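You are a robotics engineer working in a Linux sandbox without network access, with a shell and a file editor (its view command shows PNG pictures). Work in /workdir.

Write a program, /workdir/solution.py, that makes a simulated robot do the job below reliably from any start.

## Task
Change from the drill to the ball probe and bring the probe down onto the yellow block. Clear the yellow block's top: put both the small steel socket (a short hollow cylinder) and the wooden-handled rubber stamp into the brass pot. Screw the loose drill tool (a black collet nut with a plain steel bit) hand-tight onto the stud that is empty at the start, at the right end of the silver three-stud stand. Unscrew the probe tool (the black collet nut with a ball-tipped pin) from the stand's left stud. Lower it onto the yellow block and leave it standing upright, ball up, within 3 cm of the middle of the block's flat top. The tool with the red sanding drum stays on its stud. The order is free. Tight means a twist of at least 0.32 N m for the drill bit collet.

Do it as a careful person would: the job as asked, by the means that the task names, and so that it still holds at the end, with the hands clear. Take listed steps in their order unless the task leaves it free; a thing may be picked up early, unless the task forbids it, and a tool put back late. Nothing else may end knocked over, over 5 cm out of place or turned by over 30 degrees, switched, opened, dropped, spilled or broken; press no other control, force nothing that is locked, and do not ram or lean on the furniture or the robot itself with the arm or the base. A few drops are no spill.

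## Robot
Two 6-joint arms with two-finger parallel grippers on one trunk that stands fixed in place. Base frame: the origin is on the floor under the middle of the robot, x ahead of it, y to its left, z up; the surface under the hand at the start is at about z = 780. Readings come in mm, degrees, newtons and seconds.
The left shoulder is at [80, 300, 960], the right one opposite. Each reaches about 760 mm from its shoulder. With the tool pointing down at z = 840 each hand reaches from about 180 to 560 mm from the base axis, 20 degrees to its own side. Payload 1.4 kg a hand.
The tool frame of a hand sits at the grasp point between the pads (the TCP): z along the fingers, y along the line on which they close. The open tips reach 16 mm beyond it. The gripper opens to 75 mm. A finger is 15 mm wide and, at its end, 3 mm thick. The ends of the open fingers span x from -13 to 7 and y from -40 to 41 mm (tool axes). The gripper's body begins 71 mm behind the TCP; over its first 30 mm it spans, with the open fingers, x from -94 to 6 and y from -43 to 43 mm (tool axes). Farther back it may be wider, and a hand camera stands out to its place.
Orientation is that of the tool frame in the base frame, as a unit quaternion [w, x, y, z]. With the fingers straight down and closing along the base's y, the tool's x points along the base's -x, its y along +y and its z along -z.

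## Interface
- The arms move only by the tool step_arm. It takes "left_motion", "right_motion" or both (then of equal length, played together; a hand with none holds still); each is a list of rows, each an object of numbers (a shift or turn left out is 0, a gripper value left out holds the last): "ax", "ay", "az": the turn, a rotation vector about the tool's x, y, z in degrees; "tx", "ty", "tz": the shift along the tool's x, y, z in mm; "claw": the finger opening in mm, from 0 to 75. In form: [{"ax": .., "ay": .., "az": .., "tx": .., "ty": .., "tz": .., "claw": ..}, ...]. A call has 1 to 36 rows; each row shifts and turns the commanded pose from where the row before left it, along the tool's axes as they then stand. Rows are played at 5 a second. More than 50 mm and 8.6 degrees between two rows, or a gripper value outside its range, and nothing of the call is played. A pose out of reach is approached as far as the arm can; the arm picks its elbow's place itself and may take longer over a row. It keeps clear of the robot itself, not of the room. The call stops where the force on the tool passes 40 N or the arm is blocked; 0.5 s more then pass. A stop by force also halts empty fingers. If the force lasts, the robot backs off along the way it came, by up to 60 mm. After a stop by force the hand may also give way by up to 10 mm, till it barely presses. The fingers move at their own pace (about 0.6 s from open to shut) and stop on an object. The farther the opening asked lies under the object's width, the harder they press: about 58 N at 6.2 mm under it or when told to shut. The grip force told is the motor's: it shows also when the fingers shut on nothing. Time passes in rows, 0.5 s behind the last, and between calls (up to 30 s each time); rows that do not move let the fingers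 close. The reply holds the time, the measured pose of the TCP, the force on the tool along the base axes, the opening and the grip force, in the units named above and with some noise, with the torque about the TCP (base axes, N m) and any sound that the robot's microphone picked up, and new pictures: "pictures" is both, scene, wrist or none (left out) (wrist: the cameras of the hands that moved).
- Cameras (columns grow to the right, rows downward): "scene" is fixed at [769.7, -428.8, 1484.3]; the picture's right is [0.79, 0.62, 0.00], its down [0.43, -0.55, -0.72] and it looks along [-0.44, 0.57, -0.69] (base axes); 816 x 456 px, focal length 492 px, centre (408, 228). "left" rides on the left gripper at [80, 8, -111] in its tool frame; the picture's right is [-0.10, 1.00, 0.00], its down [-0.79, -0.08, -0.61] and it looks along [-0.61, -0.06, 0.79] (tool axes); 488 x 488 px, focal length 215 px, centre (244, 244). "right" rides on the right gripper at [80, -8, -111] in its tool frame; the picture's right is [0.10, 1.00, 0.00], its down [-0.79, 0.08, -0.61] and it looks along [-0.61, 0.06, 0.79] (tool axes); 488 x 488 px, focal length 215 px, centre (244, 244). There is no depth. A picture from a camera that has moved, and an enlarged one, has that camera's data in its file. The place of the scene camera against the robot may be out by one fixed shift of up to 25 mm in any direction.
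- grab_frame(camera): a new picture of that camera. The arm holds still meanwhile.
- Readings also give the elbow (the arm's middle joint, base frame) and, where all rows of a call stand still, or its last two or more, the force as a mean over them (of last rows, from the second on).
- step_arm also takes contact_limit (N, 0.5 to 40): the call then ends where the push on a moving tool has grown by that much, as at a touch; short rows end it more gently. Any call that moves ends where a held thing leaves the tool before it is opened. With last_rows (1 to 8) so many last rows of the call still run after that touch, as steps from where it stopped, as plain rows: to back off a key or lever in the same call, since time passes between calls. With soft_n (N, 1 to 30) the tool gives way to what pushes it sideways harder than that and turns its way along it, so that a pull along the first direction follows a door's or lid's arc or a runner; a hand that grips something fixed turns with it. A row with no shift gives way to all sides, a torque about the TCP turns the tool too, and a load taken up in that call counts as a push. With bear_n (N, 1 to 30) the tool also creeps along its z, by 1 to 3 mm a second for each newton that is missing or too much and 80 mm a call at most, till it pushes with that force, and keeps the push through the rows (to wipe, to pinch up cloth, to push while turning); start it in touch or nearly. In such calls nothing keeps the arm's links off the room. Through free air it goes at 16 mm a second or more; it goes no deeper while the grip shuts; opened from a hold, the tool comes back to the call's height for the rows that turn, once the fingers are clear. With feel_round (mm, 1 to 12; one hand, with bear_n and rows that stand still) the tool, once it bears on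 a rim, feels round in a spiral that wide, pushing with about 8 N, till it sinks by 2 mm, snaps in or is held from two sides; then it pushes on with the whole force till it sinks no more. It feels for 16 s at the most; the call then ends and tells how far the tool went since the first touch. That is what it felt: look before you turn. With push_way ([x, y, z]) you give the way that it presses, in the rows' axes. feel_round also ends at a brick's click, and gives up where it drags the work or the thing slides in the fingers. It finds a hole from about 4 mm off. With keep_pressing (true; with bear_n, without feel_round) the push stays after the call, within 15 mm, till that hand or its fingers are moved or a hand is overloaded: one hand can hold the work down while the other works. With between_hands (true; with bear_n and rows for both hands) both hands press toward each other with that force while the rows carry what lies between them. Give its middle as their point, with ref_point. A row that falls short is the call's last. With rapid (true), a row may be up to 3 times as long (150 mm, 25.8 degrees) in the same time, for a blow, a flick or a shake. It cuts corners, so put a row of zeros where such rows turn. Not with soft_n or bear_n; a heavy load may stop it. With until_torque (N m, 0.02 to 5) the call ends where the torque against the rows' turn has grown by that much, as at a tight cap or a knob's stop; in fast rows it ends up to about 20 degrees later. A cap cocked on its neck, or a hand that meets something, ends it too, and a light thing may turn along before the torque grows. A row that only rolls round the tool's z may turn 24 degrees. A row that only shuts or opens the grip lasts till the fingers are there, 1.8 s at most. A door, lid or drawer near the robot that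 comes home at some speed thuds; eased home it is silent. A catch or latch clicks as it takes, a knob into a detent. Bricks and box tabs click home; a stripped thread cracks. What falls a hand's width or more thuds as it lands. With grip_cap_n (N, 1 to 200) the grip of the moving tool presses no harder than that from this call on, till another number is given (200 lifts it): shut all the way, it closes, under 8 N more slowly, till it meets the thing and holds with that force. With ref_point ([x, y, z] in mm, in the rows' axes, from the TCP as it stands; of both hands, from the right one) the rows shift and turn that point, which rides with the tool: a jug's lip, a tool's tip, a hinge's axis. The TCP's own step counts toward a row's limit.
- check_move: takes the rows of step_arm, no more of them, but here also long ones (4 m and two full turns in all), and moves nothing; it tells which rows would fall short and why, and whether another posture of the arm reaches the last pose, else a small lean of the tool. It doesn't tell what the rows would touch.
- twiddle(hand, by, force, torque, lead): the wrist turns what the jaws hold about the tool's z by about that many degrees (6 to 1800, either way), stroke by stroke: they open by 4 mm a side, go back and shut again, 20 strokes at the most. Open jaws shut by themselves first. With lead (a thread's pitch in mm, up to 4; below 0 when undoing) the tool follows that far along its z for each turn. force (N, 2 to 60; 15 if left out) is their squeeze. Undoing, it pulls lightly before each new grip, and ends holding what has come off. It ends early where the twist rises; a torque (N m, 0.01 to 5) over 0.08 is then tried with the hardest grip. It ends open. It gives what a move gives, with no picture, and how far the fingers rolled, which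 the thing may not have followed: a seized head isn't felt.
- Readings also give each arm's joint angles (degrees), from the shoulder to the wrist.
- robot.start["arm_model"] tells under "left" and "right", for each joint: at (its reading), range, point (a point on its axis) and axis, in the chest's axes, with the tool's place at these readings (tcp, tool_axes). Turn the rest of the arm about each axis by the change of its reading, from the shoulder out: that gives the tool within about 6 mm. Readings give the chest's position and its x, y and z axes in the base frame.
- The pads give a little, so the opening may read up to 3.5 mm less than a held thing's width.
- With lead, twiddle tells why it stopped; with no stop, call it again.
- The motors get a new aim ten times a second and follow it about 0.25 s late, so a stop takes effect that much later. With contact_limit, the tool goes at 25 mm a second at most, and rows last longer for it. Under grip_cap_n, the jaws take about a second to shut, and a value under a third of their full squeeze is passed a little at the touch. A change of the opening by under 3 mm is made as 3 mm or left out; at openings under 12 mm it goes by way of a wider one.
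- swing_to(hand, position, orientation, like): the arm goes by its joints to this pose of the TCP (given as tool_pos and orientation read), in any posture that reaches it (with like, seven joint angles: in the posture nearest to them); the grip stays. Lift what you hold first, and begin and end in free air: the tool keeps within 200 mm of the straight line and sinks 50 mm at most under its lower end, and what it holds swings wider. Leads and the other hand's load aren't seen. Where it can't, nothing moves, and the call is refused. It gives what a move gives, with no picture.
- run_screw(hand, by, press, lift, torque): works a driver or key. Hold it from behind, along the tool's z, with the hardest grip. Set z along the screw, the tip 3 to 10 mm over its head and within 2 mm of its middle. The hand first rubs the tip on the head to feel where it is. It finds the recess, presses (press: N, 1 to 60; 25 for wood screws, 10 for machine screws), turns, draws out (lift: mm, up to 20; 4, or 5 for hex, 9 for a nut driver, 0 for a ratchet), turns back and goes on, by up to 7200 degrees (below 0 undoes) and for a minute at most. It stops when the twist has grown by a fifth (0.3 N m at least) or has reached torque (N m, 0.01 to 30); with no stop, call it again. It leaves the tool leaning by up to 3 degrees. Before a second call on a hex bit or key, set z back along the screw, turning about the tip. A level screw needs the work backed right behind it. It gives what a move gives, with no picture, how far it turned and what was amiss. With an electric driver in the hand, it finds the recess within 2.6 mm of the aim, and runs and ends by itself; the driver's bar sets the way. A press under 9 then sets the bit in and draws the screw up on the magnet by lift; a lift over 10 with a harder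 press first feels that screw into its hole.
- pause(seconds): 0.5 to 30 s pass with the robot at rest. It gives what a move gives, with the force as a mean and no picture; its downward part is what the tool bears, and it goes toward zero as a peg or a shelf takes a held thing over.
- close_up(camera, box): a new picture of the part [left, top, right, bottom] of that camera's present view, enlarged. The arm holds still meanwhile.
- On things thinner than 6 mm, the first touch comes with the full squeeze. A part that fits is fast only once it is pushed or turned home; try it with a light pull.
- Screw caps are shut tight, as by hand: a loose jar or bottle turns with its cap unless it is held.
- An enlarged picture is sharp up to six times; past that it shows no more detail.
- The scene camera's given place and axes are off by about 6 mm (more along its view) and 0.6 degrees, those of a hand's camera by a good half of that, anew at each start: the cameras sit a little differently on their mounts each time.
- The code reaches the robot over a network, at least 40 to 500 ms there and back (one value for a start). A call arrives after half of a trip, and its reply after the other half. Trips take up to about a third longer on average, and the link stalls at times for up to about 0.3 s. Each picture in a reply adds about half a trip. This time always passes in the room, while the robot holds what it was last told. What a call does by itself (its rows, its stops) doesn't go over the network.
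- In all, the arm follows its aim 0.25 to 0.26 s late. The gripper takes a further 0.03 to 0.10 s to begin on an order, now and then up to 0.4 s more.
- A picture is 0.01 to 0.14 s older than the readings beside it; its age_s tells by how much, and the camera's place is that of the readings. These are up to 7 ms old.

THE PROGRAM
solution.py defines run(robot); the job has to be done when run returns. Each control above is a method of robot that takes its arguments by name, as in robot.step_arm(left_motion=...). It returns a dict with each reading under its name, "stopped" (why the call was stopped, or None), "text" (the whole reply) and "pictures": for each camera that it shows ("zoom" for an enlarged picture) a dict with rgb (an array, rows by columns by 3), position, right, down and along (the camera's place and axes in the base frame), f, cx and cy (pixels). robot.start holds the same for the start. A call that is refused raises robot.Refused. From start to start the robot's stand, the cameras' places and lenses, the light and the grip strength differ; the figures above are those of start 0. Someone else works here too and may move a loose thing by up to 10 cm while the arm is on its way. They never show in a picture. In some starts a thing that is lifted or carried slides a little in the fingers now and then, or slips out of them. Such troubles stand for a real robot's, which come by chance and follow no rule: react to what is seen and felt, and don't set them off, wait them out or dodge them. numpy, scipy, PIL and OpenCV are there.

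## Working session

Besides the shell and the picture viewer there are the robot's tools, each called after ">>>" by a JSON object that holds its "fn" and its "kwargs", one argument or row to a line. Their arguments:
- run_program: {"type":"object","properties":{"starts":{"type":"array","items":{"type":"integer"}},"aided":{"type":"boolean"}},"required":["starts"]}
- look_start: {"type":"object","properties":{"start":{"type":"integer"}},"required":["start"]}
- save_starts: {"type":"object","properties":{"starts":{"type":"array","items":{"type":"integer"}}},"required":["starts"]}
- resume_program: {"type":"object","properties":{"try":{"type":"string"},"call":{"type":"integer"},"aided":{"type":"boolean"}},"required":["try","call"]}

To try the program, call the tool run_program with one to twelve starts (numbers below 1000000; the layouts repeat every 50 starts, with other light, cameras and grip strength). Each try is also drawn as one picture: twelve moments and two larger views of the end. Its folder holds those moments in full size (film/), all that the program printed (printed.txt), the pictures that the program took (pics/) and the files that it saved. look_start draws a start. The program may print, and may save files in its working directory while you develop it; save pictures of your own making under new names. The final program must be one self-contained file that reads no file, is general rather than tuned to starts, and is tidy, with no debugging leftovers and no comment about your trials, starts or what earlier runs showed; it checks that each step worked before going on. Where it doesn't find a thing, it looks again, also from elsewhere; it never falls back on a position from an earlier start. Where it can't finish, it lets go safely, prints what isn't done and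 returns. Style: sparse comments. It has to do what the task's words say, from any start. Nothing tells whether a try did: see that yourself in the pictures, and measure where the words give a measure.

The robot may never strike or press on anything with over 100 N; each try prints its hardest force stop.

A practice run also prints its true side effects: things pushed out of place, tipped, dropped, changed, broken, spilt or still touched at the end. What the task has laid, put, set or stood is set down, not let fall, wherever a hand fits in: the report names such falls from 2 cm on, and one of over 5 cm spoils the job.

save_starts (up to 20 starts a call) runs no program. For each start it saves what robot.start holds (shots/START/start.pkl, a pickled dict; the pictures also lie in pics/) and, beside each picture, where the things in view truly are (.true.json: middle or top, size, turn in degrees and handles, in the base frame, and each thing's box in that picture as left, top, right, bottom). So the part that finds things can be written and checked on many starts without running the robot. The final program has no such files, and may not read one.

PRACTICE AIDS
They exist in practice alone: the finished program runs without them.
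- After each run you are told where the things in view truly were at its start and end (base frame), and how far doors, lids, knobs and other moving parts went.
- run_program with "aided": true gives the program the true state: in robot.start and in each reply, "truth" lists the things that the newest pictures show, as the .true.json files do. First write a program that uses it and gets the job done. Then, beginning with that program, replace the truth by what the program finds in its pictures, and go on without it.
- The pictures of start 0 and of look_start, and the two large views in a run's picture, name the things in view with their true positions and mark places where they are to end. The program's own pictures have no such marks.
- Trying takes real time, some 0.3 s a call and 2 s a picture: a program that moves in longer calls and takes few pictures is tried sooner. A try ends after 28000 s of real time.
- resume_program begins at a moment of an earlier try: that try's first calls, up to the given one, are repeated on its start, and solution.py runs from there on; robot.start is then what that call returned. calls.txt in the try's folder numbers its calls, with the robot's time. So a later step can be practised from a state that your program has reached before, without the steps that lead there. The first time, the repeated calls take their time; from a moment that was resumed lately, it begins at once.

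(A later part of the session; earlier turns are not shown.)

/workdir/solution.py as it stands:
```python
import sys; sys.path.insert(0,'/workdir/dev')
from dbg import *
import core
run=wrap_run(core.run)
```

```bash
cd /workdir; sed -n 1,420p dev/core.py
```

```text
"""Clears the yellow block into the brass pot, mounts the drill tool and stands the probe tool on the block.

Lengths are in mm and angles in degrees. Things are found by fitting their outlines to the pictures;
the stand serves as the target on which both arms are calibrated.
"""
import itertools
from contextlib import suppress
from typing import NamedTuple

import cv2
import numpy as np
from scipy.optimize import least_squares, minimize
from scipy.spatial import ConvexHull, cKDTree
from scipy.spatial.transform import Rotation

TABLE = 780.0
STRAIGHT_ELBOW = 14.0
X, Y, Z = np.eye(3)


class Trouble(Exception):
    pass


class Moved(Trouble):
    pass


# ---------------------------------------------------------------- geometry

def norm(v):
    return np.linalg.norm(v, axis=-1)


def unit(v):
    return v / np.maximum(norm(v), 1e-9)[..., None]


def turn(vector):
    return Rotation.from_rotvec(np.array(vector, float), degrees=True).as_matrix()


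def turn_of(R):
    return Rotation.from_matrix(R).as_rotvec(degrees=True)


def angle(a, b):
    return np.degrees(np.arctan2(norm(np.cross(a, b)), a @ b))


def swing(a, b):
    return turn(unit(np.cross(a, b)) * angle(a, b))


def wrap(degrees, period=360):
    return (degrees + period / 2) % period - period / 2


def bearing(v):
    return np.degrees(np.arctan2(v[1], v[0]))


def square(axes):
    u, _, vt = np.linalg.svd(np.array(axes, float).T)
    return u @ vt


def aimed(heading, tilt):
    """Hand orientation: fingers down, then tilted forward along the heading."""
    return turn(Z * heading) @ turn(-Y * tilt) @ np.diag([-1.0, 1, -1])


def grid(centre, reach, step):
    k = np.arange(-(reach // step), reach // step + 1) * step
    cells = np.array(list(itertools.product(k, k)), float)
    return cells[norm(cells) <= reach] + np.asarray(centre)[:2]


class Pose:
    def __init__(self, p=(0, 0, 0), R=np.eye(3)):
        self.p, self.R = np.array(p, float), R

    def __matmul__(self, other):
        if isinstance(other, Pose):
            return Pose(self.p + self.R @ other.p, self.R @ other.R)
        return np.asarray(other, float) @ self.R.T + self.p

    def __add__(self, shift):
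        return Pose(self.p + shift, self.R)

    @property
    def inv(self):
        return Pose(-self.p @ self.R, self.R.T)

    @property
    def axis(self):
        return self.R[:, 2]

    def moved(self, twist):
        return Pose(self.p + twist[:3], turn(twist[3:]) @ self.R)

    def twist_to(self, other):
        return np.r_[other.p - self.p, turn_of(other.R @ self.R.T)]

    def turned_about(self, point, vector):
        R = turn(vector)
        return Pose(point + R @ (self.p - point), R @ self.R)


def along(a, b, step):
    n = max(1, round(norm(b - a) / step))
    return a + np.outer((np.arange(n) + 0.5) / n, b - a), np.tile(unit(b - a), (n, 1))


def joined(pieces):
    return [np.concatenate(column) for column in zip(*pieces)]


class Lathe:
    """Solid of revolution from (radius, height) pairs; rings are further circles that show as edges."""

    def __init__(self, profile, rings=()):
        self.profile, self.rings = np.array(profile, float), rings
        self.radius, self.top = self.profile.max(0)
        self.bottom = self.profile[0, 1]

    @staticmethod
    def circle(r, z, step):
        a = np.linspace(0, 2 * np.pi, max(10, int(6.3 * r / step)), endpoint=False)
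        return np.c_[r * np.cos(a), r * np.sin(a), 0 * a + z], np.c_[-np.sin(a), np.cos(a), 0 * a]

    def edges(self, eye, step):
        pieces = [self.circle(r, z, step) for r, z in self.rings if eye[2] - z > 0.25 * norm(eye)]
        away, azimuth = max(norm(eye[:2]), 1e-6), np.arctan2(eye[1], eye[0])
        rim = np.vstack([(0, self.bottom), self.profile, (0, self.top)])
        for before, (r, z), after in zip(rim, rim[1:], rim[2:]):
            (r0, z0), (r1, z1) = (r, z) - before, after - (r, z)
            if r > 0.5:
                P, T = self.circle(r, z, step)
                out, up = P[:, :2] @ eye[:2] / r - r, eye[2] - z
                seen = (z0 * out > r0 * up) ^ (z1 * out > r1 * up)
                pieces.append((P[seen], T[seen]))
            if z1 > 0 and abs(cos := (r + r1 * (eye[2] - z) / z1) / away) < 1:
                for a in azimuth + np.arccos(cos) * np.array([1, -1]):
                    radial = np.array([np.cos(a), np.sin(a), 0])
                    pieces.append(along(r * radial + z * Z, (r + r1) * radial + (z + z1) * Z, step))
        return joined(pieces)

    def hides(self, P, eye):
        way = unit(eye - P)
        middle = (self.top + self.bottom) / 2 * Z - P
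        size = np.hypot(self.radius, (self.top - self.bottom) / 2)
        near = norm(np.cross(middle, way)) < size
        start = np.maximum((middle * way).sum(1) - size, 0.6)[near]
        steps = np.minimum(start[:, None] + 2 * size * np.linspace(0, 1, 40) ** 1.5, norm(eye - P)[near, None])
        ray = P[near, None] + way[near, None] * steps[..., None]
        heights = self.profile[:, 1] + 1e-6 * np.arange(len(self.profile))
        hidden = np.zeros(len(P), bool)
        hidden[near] = (norm(ray[..., :2]) < np.interp(ray[..., 2], heights, self.profile[:, 0], 0, 0) - 0.02).any(1)
        return hidden

    def distance(self, P):
        rz = np.c_[norm(P[:, :2]), P[:, 2]]
        rim = np.vstack([(0, self.bottom), self.profile, (0, self.top)])
        side, offset = np.diff(rim, axis=0), rz[:, None] - rim[:-1]
        t = np.clip((offset * side).sum(2) / np.maximum((side ** 2).sum(1), 1e-9), 0, 1)
        gap = norm(offset - t[..., None] * side).min(1)
        return np.where(rz[:, 0] < np.interp(rz[:, 1], *self.profile.T[::-1], 0, 0), -gap, gap)

    def skin(self, step):
        rim = np.vstack([(0, self.bottom), self.profile])
        rings = np.vstack([self.profile] + [along(a, b, step)[0] for a, b in zip(rim, rim[1:])])
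        return np.vstack([self.circle(r, z, step)[0] for r, z in rings])


class Cup(Lathe):
    """Open vessel; distances are to its wall."""

    def distance(self, P):
        wall = np.interp(P[:, 2], *self.profile.T[::-1]) - 1
        return np.hypot(norm(P[:, :2]) - wall, np.maximum(P[:, 2] - self.top, 0)) - 1

    def hides(self, P, eye):
        inside = (norm(P[:, :2]) < np.interp(P[:, 2], *self.profile.T[::-1]) - 1) & (P[:, 2] < self.top - 1)
        crossing = P + (eye - P) * ((self.top - P[:, 2]) / (eye[2] - P[:, 2]))[:, None]
        return np.where(inside, norm(crossing[:, :2]) > self.radius - 3, super().hides(P, eye))


class Hull:
    """Convex solid."""

    def __init__(self, corners):
        self.corners = np.array(corners, float)
        hull = ConvexHull(self.corners)
        self.planes, self.faces = hull.equations, hull.simplices
        self.seams = [(*np.delete(hull.simplices[i], k), i, j)
                      for i, others in enumerate(hull.neighbors) for k, j in enumerate(others) if j > i]

    def edges(self, eye, step):
        facing = self.planes @ np.r_[eye, 1] > 0
        ends = [self.corners[[a, b]] for a, b, i, j in self.seams if facing[i] != facing[j]]
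        return joined(along(a, b, step) for a, b in ends if norm(b - a) > 4)

    def hides(self, P, eye):
        height = P @ self.planes[:, :3].T + self.planes[:, 3] + 0.05
        rate = (eye - P) @ self.planes[:, :3].T
        t = -height / np.where(abs(rate) < 1e-9, 1e-9, rate)
        return np.where(rate < 0, t, 0).max(1).clip(0) < np.where(rate >= 0, t, 1).min(1).clip(max=1)

    def distance(self, P):
        return (P @ self.planes[:, :3].T + self.planes[:, 3]).max(1)

    def skin(self, step):
        points = []
        for a, b, c in self.corners[self.faces]:
            n = int(max(norm(b - a), norm(c - a), norm(c - b)) / step) + 1
            points += [a + (i * (b - a) + j * (c - a)) / n for i in range(n + 1) for j in range(n + 1 - i)]
        points = np.vstack([self.corners, points])
        return points[np.unique((points / step).round(), axis=0, return_index=True)[1]]


def box(low, high, chamfer=0.0):
    middle, half = np.add(high, low) / 2, np.subtract(high, low) / 2
    return Hull([middle + sign * (half - chamfer * (1 - keep))
                 for sign in np.array(list(itertools.product((-1, 1), repeat=3))) for keep in np.eye(3)])


class Hold(NamedTuple):
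    """A grip: its height over the thing's footprint, its width, the hand headings that suit if not all do, the point of
    the pads that it uses, the room that the hand should keep, its place along the footprint's x and its width's leeway."""
    height: float = 0.0
    width: float = 0.0
    ways: tuple = ()
    pad: tuple = (-1, 0, 10)
    margin: float = 10.0
    ahead: float = 0.0
    leeway: float = 4.0


class Stance(NamedTuple):
    """A way to rest: points that show the thing's colour, its holds, the turns that look different, and its own frame."""
    spots: np.ndarray = np.zeros((0, 3))
    holds: tuple = (Hold(),)
    yaws: tuple = (0,)
    body: Pose = Pose()


class Thing:
    """Rigid set of shapes. Its pose is that of its footprint; lean is the angle from which it rights itself."""

    def __init__(self, name, parts, colours=(), upright=Stance(), lean=10, pose=None):
        self.name, self.pose, self.lost = name, pose, False
        self.colours, self.stances, self.lean = colours, [upright], lean
        self.parts = [part if isinstance(part, tuple) else (part, np.zeros(3)) for part in parts]
        self.points = np.vstack([shape.skin(7) + at for shape, at in self.parts])
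        self.rest(upright)

    def may_lie(self, dip, at, *holds, roll=0):
        """Adds a stance on the side, tip toward x and dipping that much; the first hold is across the axis at that height."""
        R = turn((90 + dip) * Y) @ turn(roll * Z)
        body = Pose((-at * R[0, 2], 0, -(self.points @ R[2]).min()), R)
        height = (body @ (at * Z))[2]
        spots = np.array([(x, y, 1.4 * height) for x in (-6, -2, 2, 6) for y in (-2, 2)])
        across = self.hold._replace(height=max(height, 10.5), ways=(180,) if roll else (0, 180))
        self.stances.append(Stance(spots, (across, *holds), range(0, 360, 15), body))

    def rest(self, stance):
        self.stance, self.skin, self.hold = stance, stance.body @ self.points, stance.holds[0]
        self.centre = (self.skin.min(0) + self.skin.max(0)) / 2
        self.size = norm(self.skin - self.centre).max()

    @property
    def standing(self):
        return self.stance is self.stances[0]

    @property
    def width(self):
        return self.hold.width

    @property
    def headroom(self):
        """How far the hand has to rise from its grasp to be clear above the thing."""
        return self.skin[:, 2].max() - self.hold.height + 30

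    def hides(self, P, eye, pose=None):
        back = ((pose or self.pose) @ self.stance.body).inv
        return np.any([shape.hides(back @ P - at, back @ eye - at) for shape, at in self.parts], axis=0)

    def distance(self, P):
        local = (self.pose @ self.stance.body).inv @ P[norm(P - self.pose @ self.centre) < self.size + 45]
        return min(shape.distance(local - at).min() for shape, at in self.parts) if len(local) else 45.0

    def outline(self, pose, eye, step):
        body = pose @ self.stance.body
        P, T = joined((P + at, T) for shape, at in self.parts for P, T in [shape.edges(body.inv @ eye - at, step)])
        seen = ~self.hides(body @ P, eye, pose)
        return body @ P[seen], T[seen] @ body.R.T


# ---------------------------------------------------------------- shapes of the parts and of the hand

NUT = [(18.1, 0), (20.8, 2), (20.8, 15.8), (16.9, 22)]
DRILL = Lathe(NUT + [(3, 22), (3, 72), (0, 74)])
PROBE = Lathe(NUT + [(13, 22), (13, 42), (11, 44), (2, 44), (2, 66), (4.8, 70), (3.5, 72.5), (0, 74.5)])
DRUM = Lathe(NUT + [(3, 22), (3, 45), (11, 45), (11, 73), (10, 74)])
STUD = Lathe([(14.75, 16), (14.75, 42)])
PLATE = box((-35, -135, 0), (35, 135, 16), 1.9)
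STUD_PITCH, NUT_SEAT = 85.0, 36.0
THREAD, PITCH = 5.5, 1.5
POT = Cup([(36.1, 0), (41.8, 80)], rings=[(41.8, 80), (40, 80)])
POT_FLOOR, STAMP_SEAT = 5.0, 20.0
SOCKET = Lathe([(8.7, 0), (9.2, 0.6), (9.2, 27.3), (8.6, 28)], rings=[(8.6, 28), (6.9, 28)])
STAMP = [box((-13.5, -29, 0), (13.5, 29, 3.5), 0.3), box((-15.6, -30.8, 3), (15.6, 30.8, 17), 1.5),
         Lathe([(8.7, 17), (7.2, 36.6), (12.4, 49.7), (15.5, 58), (15.8, 66.3), (14.3, 70.8), (8.6, 75), (0.6, 78.7)])]

# Finger in the tool frame, y from its pad: the edges that the hand camera sees, and cuts (z, back x, thickness).
FINGER_EDGE = np.array([(7, 21.8, -48), (6.6, 16.9, -35.2), (5.9, 7.4, -10.3), (5.9, 2.7, 15.5), (5.5, 1.6, 16.9),
                        (4.5, 0.4, 17.2), (-5, 0.2, 17.2), (-12.5, 0, 7.4), (-25.1, 0.6, -5.2), (-46.1, 2, -29.3)])
FINGER_CUTS = [(17, -5.5, 2.5), (-10, -30, 7.5), (-35, -54, 17), (-50, -90, 23), (-71, -94, 27)]
FINGER = [[Hull([(x, side * y, z) for z, back, thick in cuts for x, y in ((6, 0), (6, thick), (back, 0), (back, thick / 2))])
           for cuts in zip(FINGER_CUTS, FINGER_CUTS[1:])] for side in (1, -1)]
PALM = [box((-94, -43, -101), (7, 43, -61)), box((-76, -32, -190), (-12, 32, -101))]
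CAMERA = [box((-12, -14, -124), (72, 14, -110)),
          Hull([(x, y, z) for x, z in ((87, -101), (102, -121), (84, -137), (68, -116)) for y in (-22, 22)])]


def hand_parts(opening):
    fingers = [(piece, side * opening / 2 * Y) for side, pieces in zip((1, -1), FINGER) for piece in pieces]
    return fingers + [(piece, np.zeros(3)) for piece in PALM]


# ---------------------------------------------------------------- vision

# Ranges of brightness, hue and saturation.
ANY = (-999, 999)
BRICK, BRASS, WOOD = (ANY, (8, 38), (0.36, 9)), (ANY, (58, 100), (0.4, 9)), (ANY, (35, 66), (0.25, 9))
YELLOW, BLACK, STEEL = (ANY, (45, 110), (0.2, 9)), ((-9, 0.1), ANY, (-1, 0.15)), (ANY, ANY, (-1, 0.27))
DARK = ((-9, -0.8), ANY, ANY)
WAYS = np.arange(8) * np.pi / 8


class View:
    """A picture with its camera pose (x right, y down, z along) and what blocks its sight."""

    def __init__(self, picture, pose=None, grey=np.zeros(3), blockers=()):
        self.pose = pose or Pose(picture["position"], square([picture[k] for k in ("right", "down", "along")]))
        self.f, self.c = picture["f"], np.array([picture["cx"], picture["cy"]]) - 0.5
        self.log = cv2.GaussianBlur(np.log(picture["rgb"].astype(np.float32) + 20), (0, 0), 0.8)
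        self.extent = np.array(self.log.shape[1::-1])
        self.grey, self.blockers = grey, list(blockers)

    def project(self, P):
        local = self.pose.inv @ P
        return self.c + self.f * local[..., :2] / np.maximum(local[..., 2:], 1)

    def rays(self, uv):
        return np.concatenate([(uv - self.c) / self.f, np.ones_like(uv[..., :1])], -1) @ self.pose.R.T

    def cast(self, uv, plane):
        rays = self.rays(uv)
        return self.pose.p + rays * ((plane.p - self.pose.p) @ plane.axis / (rays @ plane.axis))[..., None]

    def scale(self, point):
        return self.f / max((point - self.pose.p) @ self.pose.axis, 40)

    def shows(self, P, others=()):
        uv = self.project(P)
        seen = ((uv > 2) & (uv < self.extent - 3)).all(-1)
        for thing in [*self.blockers, *others]:
            seen[seen] = ~thing.hides(P[seen], self.pose.p)
        return seen

    def sample(self, uv):
        uv = uv.astype(np.float32)
        return cv2.remap(self.log, uv[..., 0], uv[..., 1], cv2.INTER_LINEAR, borderMode=cv2.BORDER_REPLICATE)

    def normals(self, P, T):
        uv = self.project(P)
        t = unit(self.project(P + 0.1 * T) - uv)
        return uv, np.c_[-t[:, 1], t[:, 0]]

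    def tones(self):
        """Brightness against the picture's median, hue (0 red, 90 yellow) and saturation."""
        r, g, b = np.moveaxis(cv2.blur(self.log, (3, 3)) - self.grey, -1, 0)
        return g - np.median(g), np.degrees(np.arctan2(g - b, r - g)), np.hypot(r - g, g - b)

    def mask(self, *colours):
        """Pixels that have any of the colours; all pixels if none is given."""
        tones = self.tones()
        inside = [np.all([(tone > low) & (tone < high) for tone, (low, high) in zip(tones, colour)], axis=0)
                  for colour in colours or [(ANY, ANY, ANY)]]
        return np.any(inside, axis=0)

    def edge_maps(self, pixels):
        """Edge strength in eight directions, spread over that many pixels."""
        smooth = cv2.GaussianBlur(self.log, (0, 0), max(0.5, pixels / 5))
        gx, gy = (cv2.Sobel(smooth, -1, *d) * max(1, pixels / 5) / 8 for d in ((1, 0), (0, 1)))
        across = [np.minimum(norm(gx * np.cos(a) + gy * np.sin(a)) / 0.08, 1) for a in WAYS]
        spread = np.ones((2 * int(pixels / 2) + 1,) * 2)
        return np.array([cv2.dilate((across[k] - 0.8 * across[k - 4]).astype(np.float32), spread) for k in range(8)])

    def nearest_edges(self, uv, normal, reach):
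        """Offset and weight of the best edge along each normal; edges that run askew do not count."""
        steps = np.arange(-reach - 1, reach + 1.01, 0.5)
        line = uv[:, None] + normal[:, None] * steps[:, None]
        sideways = normal[:, None, ::-1] * (1.5, -1.5)
        profiles = [self.sample(line + k * sideways) for k in (-1, 0, 1)]
        profile, skew = sum(profiles) / 3, norm(profiles[0] - profiles[2])[:, 1:-1] / 3
        slope, steps = norm(profile[:, 2:] - profile[:, :-2]), steps[2:-2]
        before, here, after = slope[:, :-2], slope[:, 1:-1], slope[:, 2:]
        peaks = (here >= before) & (here > after) & (skew[:, 1:-1] < 0.55 * here)
        merit = np.minimum(here, 0.2) * peaks * np.exp(-1.5 * (steps / reach) ** 2)
        best = np.arange(len(uv)), merit.argmax(1)
        a, b, c = before[best], here[best], after[best]
        offset = steps[best[1]] + 0.25 * (a - c) / np.minimum(a - 2 * b + c, -1e-6)
        found = merit[best] > 0.015
        return np.where(found, offset, 0), np.minimum(b / 0.1, 1) * found


def align(outline, pose, view, sd, reaches, slack=0.35):
```

```bash
cd /workdir; cp dev/core.py solution.py; awk 'length>130' solution.py | wc -l; grep -n -i -E "debug|trial|start [0-9]|open\(|pickle|truth|import " solution.py; grep -n "print(" solution.py; python -c "import solution; print(solution.run)"; rm -rf __pycache__
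```

```text
0
6:import itertools
7:from contextlib import suppress
8:from typing import NamedTuple
10:import cv2
11:import numpy as np
12:from scipy.optimize import least_squares, minimize
13:from scipy.spatial import ConvexHull, cKDTree
14:from scipy.spatial.transform import Rotation
1732:            print(f"Not done: {name} ({trouble}).")
<function run at 0x7f1732b0df80>
```

>>> {"fn": "run_program", "kwargs": {
  "starts": [350,351,352,353,354,385,386,387,388,389,397,401]
}}

```text
start 350: the program ran to its end; ended at 569 s after 356 calls; force stops 0; side effects: none; picture: runs/050_start350/film.png
truly, at the start (base frame, mm): socket middle [580.0, 144.0, 852.0], turned -90.0 degrees; brass oil pot middle [600.0, -120.0, 820.0], turned -90.0 degrees; rubber stamp middle [580.0, 78.0, 872.0], turned -90.0 degrees; right collet stud middle [400.0, -5.0, 809.0], turned -90.0 degrees; left collet stud middle [400.0, 165.0, 809.0], turned -90.0 degrees; ball probe collet middle [400.0, 165.0, 853.0], turned -90.0 degrees; yellow block top top [580.0, 110.0, 835.0], turned 0.0 degrees; sanding block middle [380.0, 480.0, 795.0], turned -80.0 degrees; sanding drum collet middle [400.0, 80.0, 853.0], turned -90.0 degrees; drill bit collet middle [490.0, -110.0, 817.0], turned -90.0 degrees; small yellow block middle [578.0, 110.0, 813.0], turned 0.0 degrees; index card middle [510.0, 640.0, 781.0], turned -95.0 degrees; molded cover middle [680.0, 570.0, 797.0], turned -86.0 degrees; scrap tin middle [800.0, 350.0, 818.0], turned -90.0 degrees
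truly, at the end (base frame, mm): socket middle [610.0, -104.0, 792.0], turned -165.0 degrees; brass oil pot middle [605.0, -119.0, 820.0], turned -87.0 degrees; rubber stamp middle [603.0, -120.0, 843.0], turned -105.0 degrees; right collet stud middle [400.0, -5.0, 809.0], turned -90.0 degrees; left collet stud middle [400.0, 165.0, 809.0], turned -90.0 degrees; ball probe collet middle [585.0, 110.0, 873.0], turned -84.0 degrees; yellow block top top [580.0, 110.0, 835.0], turned 0.0 degrees; sanding drum collet middle [400.0, 80.0, 853.0], turned -90.0 degrees; drill bit collet middle [400.0, -5.0, 853.0], turned -10.0 degrees; small yellow block middle [578.0, 110.0, 813.0], turned 0.0 degrees

start 351: the program ran to its end; ended at 644 s after 421 calls; force stops 0; side effects: none; picture: runs/050_start351/film.png
truly, at the start (base frame, mm): socket middle [680.0, 144.0, 852.0], turned -90.0 degrees; brass oil pot middle [700.0, -120.0, 820.0], turned -90.0 degrees; rubber stamp middle [680.0, 78.0, 872.0], turned -90.0 degrees; right collet stud middle [500.0, -5.0, 809.0], turned -90.0 degrees; left collet stud middle [500.0, 165.0, 809.0], turned -90.0 degrees; ball probe collet middle [500.0, 165.0, 853.0], turned -90.0 degrees; yellow block top top [680.0, 110.0, 835.0], turned 0.0 degrees; sanding block middle [480.0, 480.0, 795.0], turned -80.0 degrees; sanding drum collet middle [500.0, 80.0, 853.0], turned -90.0 degrees; drill bit collet middle [590.0, -110.0, 817.0], turned -90.0 degrees; small yellow block middle [678.0, 110.0, 813.0], turned 0.0 degrees; sponge middle [480.0, 630.0, 796.0]; index card middle [610.0, 640.0, 781.0], turned -95.0 degrees
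truly, at the end (base frame, mm): socket middle [731.0, -112.0, 798.0], turned -127.0 degrees; brass oil pot middle [708.0, -120.0, 820.0], turned -89.0 degrees; rubber stamp middle [696.0, -125.0, 841.0], turned -132.0 degrees; right collet stud middle [500.0, -5.0, 809.0], turned -90.0 degrees; left collet stud middle [500.0, 165.0, 809.0], turned -90.0 degrees; ball probe collet middle [684.0, 109.0, 873.0], turned -64.0 degrees; yellow block top top [680.0, 110.0, 835.0], turned 0.0 degrees; sanding block middle [480.0, 480.0, 795.0], turned -80.0 degrees; sponge middle [480.0, 630.0, 796.0]; sanding drum collet middle [500.0, 80.0, 853.0], turned -90.0 degrees; drill bit collet middle [500.0, -5.0, 853.0], turned -11.0 degrees

start 352: the program ran to its end; ended at 686 s after 382 calls; force stops 0; side effects: none; picture: runs/050_start352/film.png
truly, at the start (base frame, mm): socket middle [630.0, 94.0, 852.0], turned -90.0 degrees; brass oil pot middle [650.0, -170.0, 820.0], turned -90.0 degrees; rubber stamp middle [630.0, 28.0, 872.0], turned -90.0 degrees; right collet stud middle [450.0, -55.0, 809.0], turned -90.0 degrees; left collet stud middle [450.0, 115.0, 809.0], turned -90.0 degrees; ball probe collet middle [450.0, 115.0, 853.0], turned -90.0 degrees; yellow block top top [630.0, 60.0, 835.0], turned 0.0 degrees; sanding block middle [430.0, 430.0, 795.0], turned -80.0 degrees; drill bit collet middle [540.0, -160.0, 817.0], turned -90.0 degrees; sanding drum collet middle [450.0, 30.0, 853.0], turned -90.0 degrees; sponge middle [430.0, 580.0, 796.0]; small yellow block middle [628.0, 60.0, 813.0], turned 0.0 degrees; index card middle [560.0, 590.0, 781.0], turned -95.0 degrees; molded cover middle [730.0, 520.0, 797.0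], turned -86.0 degrees; marker pen middle [400.0, 730.0, 789.0], turned -85.0 degrees
truly, at the end (base frame, mm): socket middle [659.0, -153.0, 793.0], turned -120.0 degrees; brass oil pot middle [655.0, -171.0, 820.0], turned -89.0 degrees; rubber stamp middle [652.0, -171.0, 844.0], turned -107.0 degrees; right collet stud middle [450.0, -55.0, 809.0], turned -90.0 degrees; left collet stud middle [450.0, 115.0, 809.0], turned -90.0 degrees; ball probe collet middle [644.0, 58.0, 873.0], turned -117.0 degrees; yellow block top top [630.0, 60.0, 835.0], turned 0.0 degrees; sanding block middle [430.0, 430.0, 795.0], turned -80.0 degrees; sponge middle [430.0, 580.0, 796.0]; drill bit collet middle [450.0, -55.0, 853.0], turned -14.0 degrees; sanding drum collet middle [450.0, 30.0, 853.0], turned -90.0 degrees; index card middle [560.0, 590.0, 781.0], turned -95.0 degrees; marker pen middle [400.0, 730.0, 789.0], turned -85.0 degrees

start 353: the program ran to its end; ended at 699 s after 410 calls; force stops 0; side effects: none; picture: runs/050_start353/film.png
truly, at the start (base frame, mm): socket middle [630.0, 194.0, 852.0], turned -90.0 degrees; brass oil pot middle [650.0, -70.0, 820.0], turned -90.0 degrees; rubber stamp middle [630.0, 128.0, 872.0], turned -90.0 degrees; right collet stud middle [450.0, 45.0, 809.0], turned -90.0 degrees; left collet stud middle [450.0, 215.0, 809.0], turned -90.0 degrees; ball probe collet middle [450.0, 215.0, 853.0], turned -90.0 degrees; yellow block top top [630.0, 160.0, 835.0], turned 0.0 degrees; sanding drum collet middle [450.0, 130.0, 853.0], turned -90.0 degrees; sanding block middle [430.0, 530.0, 795.0], turned -80.0 degrees; small yellow block middle [628.0, 160.0, 813.0], turned 0.0 degrees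; drill bit collet middle [540.0, -60.0, 817.0], turned -90.0 degrees; sponge middle [430.0, 680.0, 796.0]; index card middle [560.0, 690.0, 781.0], turned -95.0 degrees
truly, at the end (base frame, mm): socket middle [676.0, -61.0, 798.0], turned -144.0 degrees; brass oil pot middle [654.0, -69.0, 820.0], turned -89.0 degrees; rubber stamp middle [642.0, -74.0, 842.0], turned -135.0 degrees; right collet stud middle [450.0, 45.0, 809.0], turned -90.0 degrees; left collet stud middle [450.0, 215.0, 809.0], turned -90.0 degrees; ball probe collet middle [638.0, 160.0, 873.0], turned -87.0 degrees; yellow block top top [630.0, 160.0, 835.0], turned 0.0 degrees; sanding block middle [430.0, 530.0, 795.0], turned -80.0 degrees; sanding drum collet middle [450.0, 130.0, 853.0], turned -90.0 degrees; drill bit collet middle [450.0, 45.0, 853.0], turned -6.0 degrees; sponge middle [430.0, 680.0, 796.0]; small yellow block middle [628.0, 160.0, 813.0], turned 0.0 degrees

start 354: the program ran to its end; ended at 579 s after 369 calls; force stops 0; side effects: none; picture: runs/050_start354/film.png
truly, at the start (base frame, mm): socket middle [630.0, 144.0, 852.0], turned -90.0 degrees; brass oil pot middle [650.0, -120.0, 820.0], turned -90.0 degrees; rubber stamp middle [630.0, 78.0, 872.0], turned -90.0 degrees; right collet stud middle [450.0, -5.0, 809.0], turned -90.0 degrees; left collet stud middle [450.0, 165.0, 809.0], turned -90.0 degrees; ball probe collet middle [450.0, 165.0, 853.0], turned -90.0 degrees; yellow block top top [630.0, 110.0, 835.0], turned 0.0 degrees; sanding block middle [430.0, 480.0, 795.0], turned -80.0 degrees; sanding drum collet middle [450.0, 80.0, 853.0], turned -90.0 degrees; drill bit collet middle [540.0, -110.0, 817.0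], turned -90.0 degrees; small yellow block middle [628.0, 110.0, 813.0], turned 0.0 degrees; sponge middle [430.0, 630.0, 796.0]; index card middle [560.0, 640.0, 781.0], turned -95.0 degrees; molded cover middle [730.0, 570.0, 797.0], turned -86.0 degrees
truly, at the end (base frame, mm): socket middle [676.0, -112.0, 798.0], turned -126.0 degrees; brass oil pot middle [655.0, -120.0, 820.0], turned -89.0 degrees; rubber stamp middle [643.0, -125.0, 842.0], turned -104.0 degrees; right collet stud middle [450.0, -5.0, 809.0], turned -90.0 degrees; left collet stud middle [450.0, 165.0, 809.0], turned -90.0 degrees; ball probe collet middle [634.0, 109.0, 873.0], turned -137.0 degrees; yellow block top top [630.0, 110.0, 835.0], turned 0.0 degrees; sanding block middle [430.0, 480.0, 795.0], turned -80.0 degrees; sponge middle [430.0, 630.0, 796.0]; sanding drum collet middle [450.0, 80.0, 853.0], turned -90.0 degrees; drill bit collet middle [450.0, -5.0, 853.0], turned -19.0 degrees

start 385: the program ran to its end; ended at 656 s after 402 calls; force stops 0; side effects: none; picture: runs/050_start385/film.png
truly, at the start (base frame, mm): socket middle [680.0, 144.0, 852.0], turned -90.0 degrees; brass oil pot middle [700.0, -120.0, 820.0], turned -90.0 degrees; rubber stamp middle [680.0, 78.0, 872.0], turned -90.0 degrees; right collet stud middle [500.0, -5.0, 809.0], turned -90.0 degrees; left collet stud middle [500.0, 165.0, 809.0], turned -90.0 degrees; ball probe collet middle [500.0, 165.0, 853.0], turned -90.0 degrees; yellow block top top [680.0, 110.0, 835.0], turned 0.0 degrees; sanding block middle [480.0, 480.0, 795.0], turned -80.0 degrees; sanding drum collet middle [500.0, 80.0, 853.0], turned -90.0 degrees; drill bit collet middle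 [590.0, -110.0, 817.0], turned -90.0 degrees; small yellow block middle [678.0, 110.0, 813.0], turned 0.0 degrees; sponge middle [480.0, 630.0, 796.0]; index card middle [610.0, 640.0, 781.0], turned -95.0 degrees
truly, at the end (base frame, mm): socket middle [728.0, -114.0, 798.0], turned -122.0 degrees; brass oil pot middle [704.0, -120.0, 820.0], turned -88.0 degrees; rubber stamp middle [691.0, -123.0, 841.0], turned -134.0 degrees; right collet stud middle [500.0, -5.0, 809.0], turned -90.0 degrees; left collet stud middle [500.0, 165.0, 809.0], turned -90.0 degrees; ball probe collet middle [690.0, 109.0, 873.0], turned -123.0 degrees; yellow block top top [680.0, 110.0, 835.0], turned 0.0 degrees; sanding drum collet middle [500.0, 80.0, 853.0], turned -90.0 degrees; drill bit collet middle [500.0, -5.0, 853.0], turned -4.0 degrees

start 386: the program ran to its end; ended at 640 s after 347 calls; force stops 0; side effects: none; picture: runs/050_start386/film.png
truly, at the start (base frame, mm): socket middle [630.0, 94.0, 852.0], turned -90.0 degrees; brass oil pot middle [650.0, -170.0, 820.0], turned -90.0 degrees; rubber stamp middle [630.0, 28.0, 872.0], turned -90.0 degrees; right collet stud middle [450.0, -55.0, 809.0], turned -90.0 degrees; left collet stud middle [450.0, 115.0, 809.0], turned -90.0 degrees; ball probe collet middle [450.0, 115.0, 853.0], turned -90.0 degrees; yellow block top top [630.0, 60.0, 835.0], turned 0.0 degrees; sanding block middle [430.0, 430.0, 795.0], turned -80.0 degrees; drill bit collet middle [540.0, -160.0, 817.0], turned -90.0 degrees; sanding drum collet middle [450.0, 30.0, 853.0], turned -90.0 degrees; sponge middle [430.0, 580.0, 796.0]; small yellow block middle [628.0, 60.0, 813.0], turned 0.0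 degrees; index card middle [560.0, 590.0, 781.0], turned -95.0 degrees; molded cover middle [730.0, 520.0, 797.0], turned -86.0 degrees; marker pen middle [400.0, 730.0, 789.0], turned -85.0 degrees
truly, at the end (base frame, mm): socket middle [676.0, -164.0, 792.0], turned 107.0 degrees; brass oil pot middle [660.0, -172.0, 820.0], turned -90.0 degrees; rubber stamp middle [659.0, -172.0, 843.0], turned -108.0 degrees; right collet stud middle [450.0, -55.0, 809.0], turned -90.0 degrees; left collet stud middle [450.0, 115.0, 809.0], turned -90.0 degrees; ball probe collet middle [641.0, 59.0, 873.0], turned -129.0 degrees; yellow block top top [630.0, 60.0, 835.0], turned 0.0 degrees; sanding block middle [430.0, 430.0, 795.0], turned -80.0 degrees; sponge middle [430.0, 580.0, 796.0]; drill bit collet middle [450.0, -55.0, 853.0], turned -16.0 degrees; sanding drum collet middle [450.0, 30.0, 853.0], turned -90.0 degrees; index card middle [560.0, 590.0, 781.0], turned -95.0 degrees

start 387: the program ran to its end; ended at 672 s after 382 calls; force stops 0; side effects: none; picture: runs/050_start387/film.png
truly, at the start (base frame, mm): socket middle [630.0, 194.0, 852.0], turned -90.0 degrees; brass oil pot middle [650.0, -70.0, 820.0], turned -90.0 degrees; rubber stamp middle [630.0, 128.0, 872.0], turned -90.0 degrees; right collet stud middle [450.0, 45.0, 809.0], turned -90.0 degrees; left collet stud middle [450.0, 215.0, 809.0], turned -90.0 degrees; ball probe collet middle [450.0, 215.0, 853.0], turned -90.0 degrees; yellow block top top [630.0, 160.0, 835.0], turned 0.0 degrees; sanding drum collet middle [450.0, 130.0, 853.0], turned -90.0 degrees; sanding block middle [430.0, 530.0, 795.0], turned -80.0 degrees; small yellow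 block middle [628.0, 160.0, 813.0], turned 0.0 degrees; drill bit collet middle [540.0, -60.0, 817.0], turned -90.0 degrees; sponge middle [430.0, 680.0, 796.0]; index card middle [560.0, 690.0, 781.0], turned -95.0 degrees
truly, at the end (base frame, mm): socket middle [675.0, -62.0, 798.0], turned -128.0 degrees; brass oil pot middle [653.0, -69.0, 820.0], turned -90.0 degrees; rubber stamp middle [644.0, -70.0, 846.0], turned -105.0 degrees; right collet stud middle [450.0, 45.0, 809.0], turned -90.0 degrees; left collet stud middle [450.0, 215.0, 809.0], turned -90.0 degrees; ball probe collet middle [635.0, 160.0, 873.0], turned -80.0 degrees; yellow block top top [630.0, 160.0, 835.0], turned 0.0 degrees; sanding block middle [430.0, 530.0, 795.0], turned -80.0 degrees; sanding drum collet middle [450.0, 130.0, 853.0], turned -90.0 degrees; drill bit collet middle [450.0, 45.0, 853.0], turned -20.0 degrees; sponge middle [430.0, 680.0, 796.0]; small yellow block middle [628.0, 160.0, 813.0], turned 0.0 degrees

start 388: the program ran to its end; ended at 637 s after 386 calls; force stops 0; side effects: none; picture: runs/050_start388/film.png
truly, at the start (base frame, mm): socket middle [630.0, 144.0, 852.0], turned -90.0 degrees; brass oil pot middle [650.0, -120.0, 820.0], turned -90.0 degrees; rubber stamp middle [630.0, 78.0, 872.0], turned -90.0 degrees; right collet stud middle [450.0, -5.0, 809.0], turned -90.0 degrees; left collet stud middle [450.0, 165.0, 809.0], turned -90.0 degrees; ball probe collet middle [450.0, 165.0, 853.0], turned -90.0 degrees; yellow block top top [630.0, 110.0, 835.0], turned 0.0 degrees; sanding block middle [430.0, 480.0, 795.0], turned -80.0 degrees; sanding drum collet middle [450.0, 80.0, 853.0], turned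 -90.0 degrees; drill bit collet middle [540.0, -110.0, 817.0], turned -90.0 degrees; small yellow block middle [628.0, 110.0, 813.0], turned 0.0 degrees; sponge middle [430.0, 630.0, 796.0]; index card middle [560.0, 640.0, 781.0], turned -95.0 degrees; molded cover middle [730.0, 570.0, 797.0], turned -86.0 degrees
truly, at the end (base frame, mm): socket middle [679.0, -114.0, 798.0], turned -118.0 degrees; brass oil pot middle [659.0, -120.0, 820.0], turned -89.0 degrees; rubber stamp middle [645.0, -123.0, 843.0], turned -109.0 degrees; right collet stud middle [450.0, -5.0, 809.0], turned -90.0 degrees; left collet stud middle [450.0, 165.0, 809.0], turned -90.0 degrees; ball probe collet middle [637.0, 108.0, 873.0], turned -80.0 degrees; yellow block top top [630.0, 110.0, 835.0], turned 0.0 degrees; sanding block middle [430.0, 480.0, 795.0], turned -80.0 degrees; sponge middle [430.0, 630.0, 796.0]; sanding drum collet middle [450.0, 80.0, 853.0], turned -90.0 degrees; drill bit collet middle [450.0, -5.0, 853.0], turned -7.0 degrees; index card middle [560.0, 640.0, 781.0], turned -95.0 degrees

start 389: the program ran to its end; ended at 641 s after 415 calls; force stops 0; side effects: none; picture: runs/050_start389/film.png
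truly, at the start (base frame, mm): socket middle [630.0, 194.0, 852.0], turned -90.0 degrees; brass oil pot middle [650.0, -70.0, 820.0], turned -90.0 degrees; rubber stamp middle [630.0, 128.0, 872.0], turned -90.0 degrees; right collet stud middle [450.0, 45.0, 809.0], turned -90.0 degrees; left collet stud middle [450.0, 215.0, 809.0], turned -90.0 degrees; ball probe collet middle [450.0, 215.0, 853.0], turned -90.0 degrees; yellow block top top [630.0, 160.0, 835.0], turned 0.0 degrees; sanding drum collet middle [450.0, 130.0, 853.0], turned -90.0 degrees; sanding block middle [430.0, 530.0, 795.0], turned -80.0 degrees; small yellow block middle [628.0, 160.0, 813.0], turned 0.0 degrees; drill bit collet middle [540.0, -60.0, 817.0], turned -90.0 degrees; sponge middle [430.0, 680.0, 796.0]; index card middle [560.0, 690.0, 781.0], turned -95.0 degrees
truly, at the end (base frame, mm): socket middle [671.0, -63.0, 798.0], turned -140.0 degrees; brass oil pot middle [653.0, -70.0, 820.0], turned -88.0 degrees; rubber stamp middle [639.0, -72.0, 843.0], turned -110.0 degrees; right collet stud middle [450.0, 45.0, 809.0], turned -90.0 degrees; left collet stud middle [450.0, 215.0, 809.0], turned -90.0 degrees; ball probe collet middle [634.0, 159.0, 873.0], turned -78.0 degrees; yellow block top top [630.0, 160.0, 835.0], turned 0.0 degrees; sanding block middle [430.0, 530.0, 795.0], turned -80.0 degrees; sanding drum collet middle [450.0, 130.0, 853.0], turned -90.0 degrees; drill bit collet middle [450.0, 45.0, 853.0], turned -11.0 degrees; sponge middle [430.0, 680.0, 796.0]; small yellow block middle [628.0, 160.0, 813.0], turned 0.0 degrees

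start 397: the program ran to its end; ended at 660 s after 372 calls; force stops 0; side effects: none; picture: runs/050_start397/film.png
truly, at the start (base frame, mm): socket middle [630.0, 144.0, 852.0], turned -90.0 degrees; brass oil pot middle [650.0, -120.0, 820.0], turned -90.0 degrees; rubber stamp middle [630.0, 78.0, 872.0], turned -90.0 degrees; right collet stud middle [450.0, -5.0, 809.0], turned -90.0 degrees; left collet stud middle [450.0, 165.0, 809.0], turned -90.0 degrees; ball probe collet middle [450.0, 165.0, 853.0], turned -90.0 degrees; yellow block top top [630.0, 110.0, 835.0], turned 0.0 degrees; sanding block middle [430.0, 480.0, 795.0], turned -80.0 degrees; sanding drum collet middle [450.0, 80.0, 853.0], turned -90.0 degrees; drill bit collet middle [540.0, -110.0, 817.0], turned -90.0 degrees; small yellow block middle [628.0, 110.0, 813.0], turned 0.0 degrees; index card middle [560.0, 640.0, 781.0], turned -95.0 degrees; molded cover middle [730.0, 570.0, 797.0], turned -86.0 degrees
truly, at the end (base frame, mm): socket middle [679.0, -114.0, 798.0], turned -102.0 degrees; brass oil pot middle [656.0, -121.0, 820.0], turned -88.0 degrees; rubber stamp middle [643.0, -124.0, 842.0], turned -107.0 degrees; right collet stud middle [450.0, -5.0, 809.0], turned -90.0 degrees; left collet stud middle [450.0, 165.0, 809.0], turned -90.0 degrees; ball probe collet middle [636.0, 108.0, 873.0], turned -82.0 degrees; yellow block top top [630.0, 110.0, 835.0], turned 0.0 degrees; sanding block middle [430.0, 480.0, 795.0], turned -80.0 degrees; sanding drum collet middle [450.0, 80.0, 853.0], turned -90.0 degrees; drill bit collet middle [450.0, -5.0, 853.0], turned -19.0 degrees; small yellow block middle [628.0, 110.0, 813.0],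 turned 0.0 degrees

start 401: the program ran to its end; ended at 670 s after 408 calls; force stops 0; side effects: none; picture: runs/050_start401/film.png
truly, at the start (base frame, mm): socket middle [680.0, 144.0, 852.0], turned -90.0 degrees; brass oil pot middle [700.0, -120.0, 820.0], turned -90.0 degrees; rubber stamp middle [680.0, 78.0, 872.0], turned -90.0 degrees; right collet stud middle [500.0, -5.0, 809.0], turned -90.0 degrees; left collet stud middle [500.0, 165.0, 809.0], turned -90.0 degrees; ball probe collet middle [500.0, 165.0, 853.0], turned -90.0 degrees; yellow block top top [680.0, 110.0, 835.0], turned 0.0 degrees; sanding block middle [480.0, 480.0, 795.0], turned -80.0 degrees; sanding drum collet middle [500.0, 80.0, 853.0], turned -90.0 degrees; drill bit collet middle [590.0, -110.0, 817.0], turned -90.0 degrees; small yellow block middle [678.0, 110.0, 813.0], turned 0.0 degrees; sponge middle [480.0, 630.0, 796.0]; index card middle [610.0, 640.0, 781.0], turned -95.0 degrees
truly, at the end (base frame, mm): socket middle [731.0, -113.0, 798.0], turned -79.0 degrees; brass oil pot middle [708.0, -119.0, 820.0], turned -89.0 degrees; rubber stamp middle [695.0, -122.0, 841.0], turned -132.0 degrees; right collet stud middle [500.0, -5.0, 809.0], turned -90.0 degrees; left collet stud middle [500.0, 165.0, 809.0], turned -90.0 degrees; ball probe collet middle [685.0, 107.0, 873.0], turned -87.0 degrees; yellow block top top [680.0, 110.0, 835.0], turned 0.0 degrees; sanding drum collet middle [500.0, 80.0, 853.0], turned -90.0 degrees; drill bit collet middle [500.0, -5.0, 853.0], turned -15.0 degrees
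```

```bash
cd /workdir; for d in runs/050_*; do echo "$d: $(wc -c < $d/printed.txt) bytes: $(head -c 300 $d/printed.txt)"; done; ls runs/050_start401 runs/050_start401/film; tail -5 runs/050_start401/calls.txt
```

```text
runs/050_start350: 0 bytes: 
runs/050_start351: 0 bytes: 
runs/050_start352: 0 bytes: 
runs/050_start353: 0 bytes: 
runs/050_start354: 0 bytes: 
runs/050_start385: 0 bytes: 
runs/050_start386: 0 bytes: 
runs/050_start387: 0 bytes: 
runs/050_start388: 0 bytes: 
runs/050_start389: 0 bytes: 
runs/050_start397: 0 bytes: 
runs/050_start401: 0 bytes: 
runs/050_start401:
calls.txt
film
film.png
pics
printed.txt
solution.py

runs/050_start401/film:
00_0s.png
01_27s.png
02_70s.png
03_95s.png
04_123s.png
05_154s.png
06_228s.png
07_284s.png
08_352s.png
09_434s.png
10_595s.png
11_670s.png
404 663.1 s step_arm
405 663.2 s close_up
406 669.0 s step_arm
407 669.1 s close_up
408 669.7 s close_up
```

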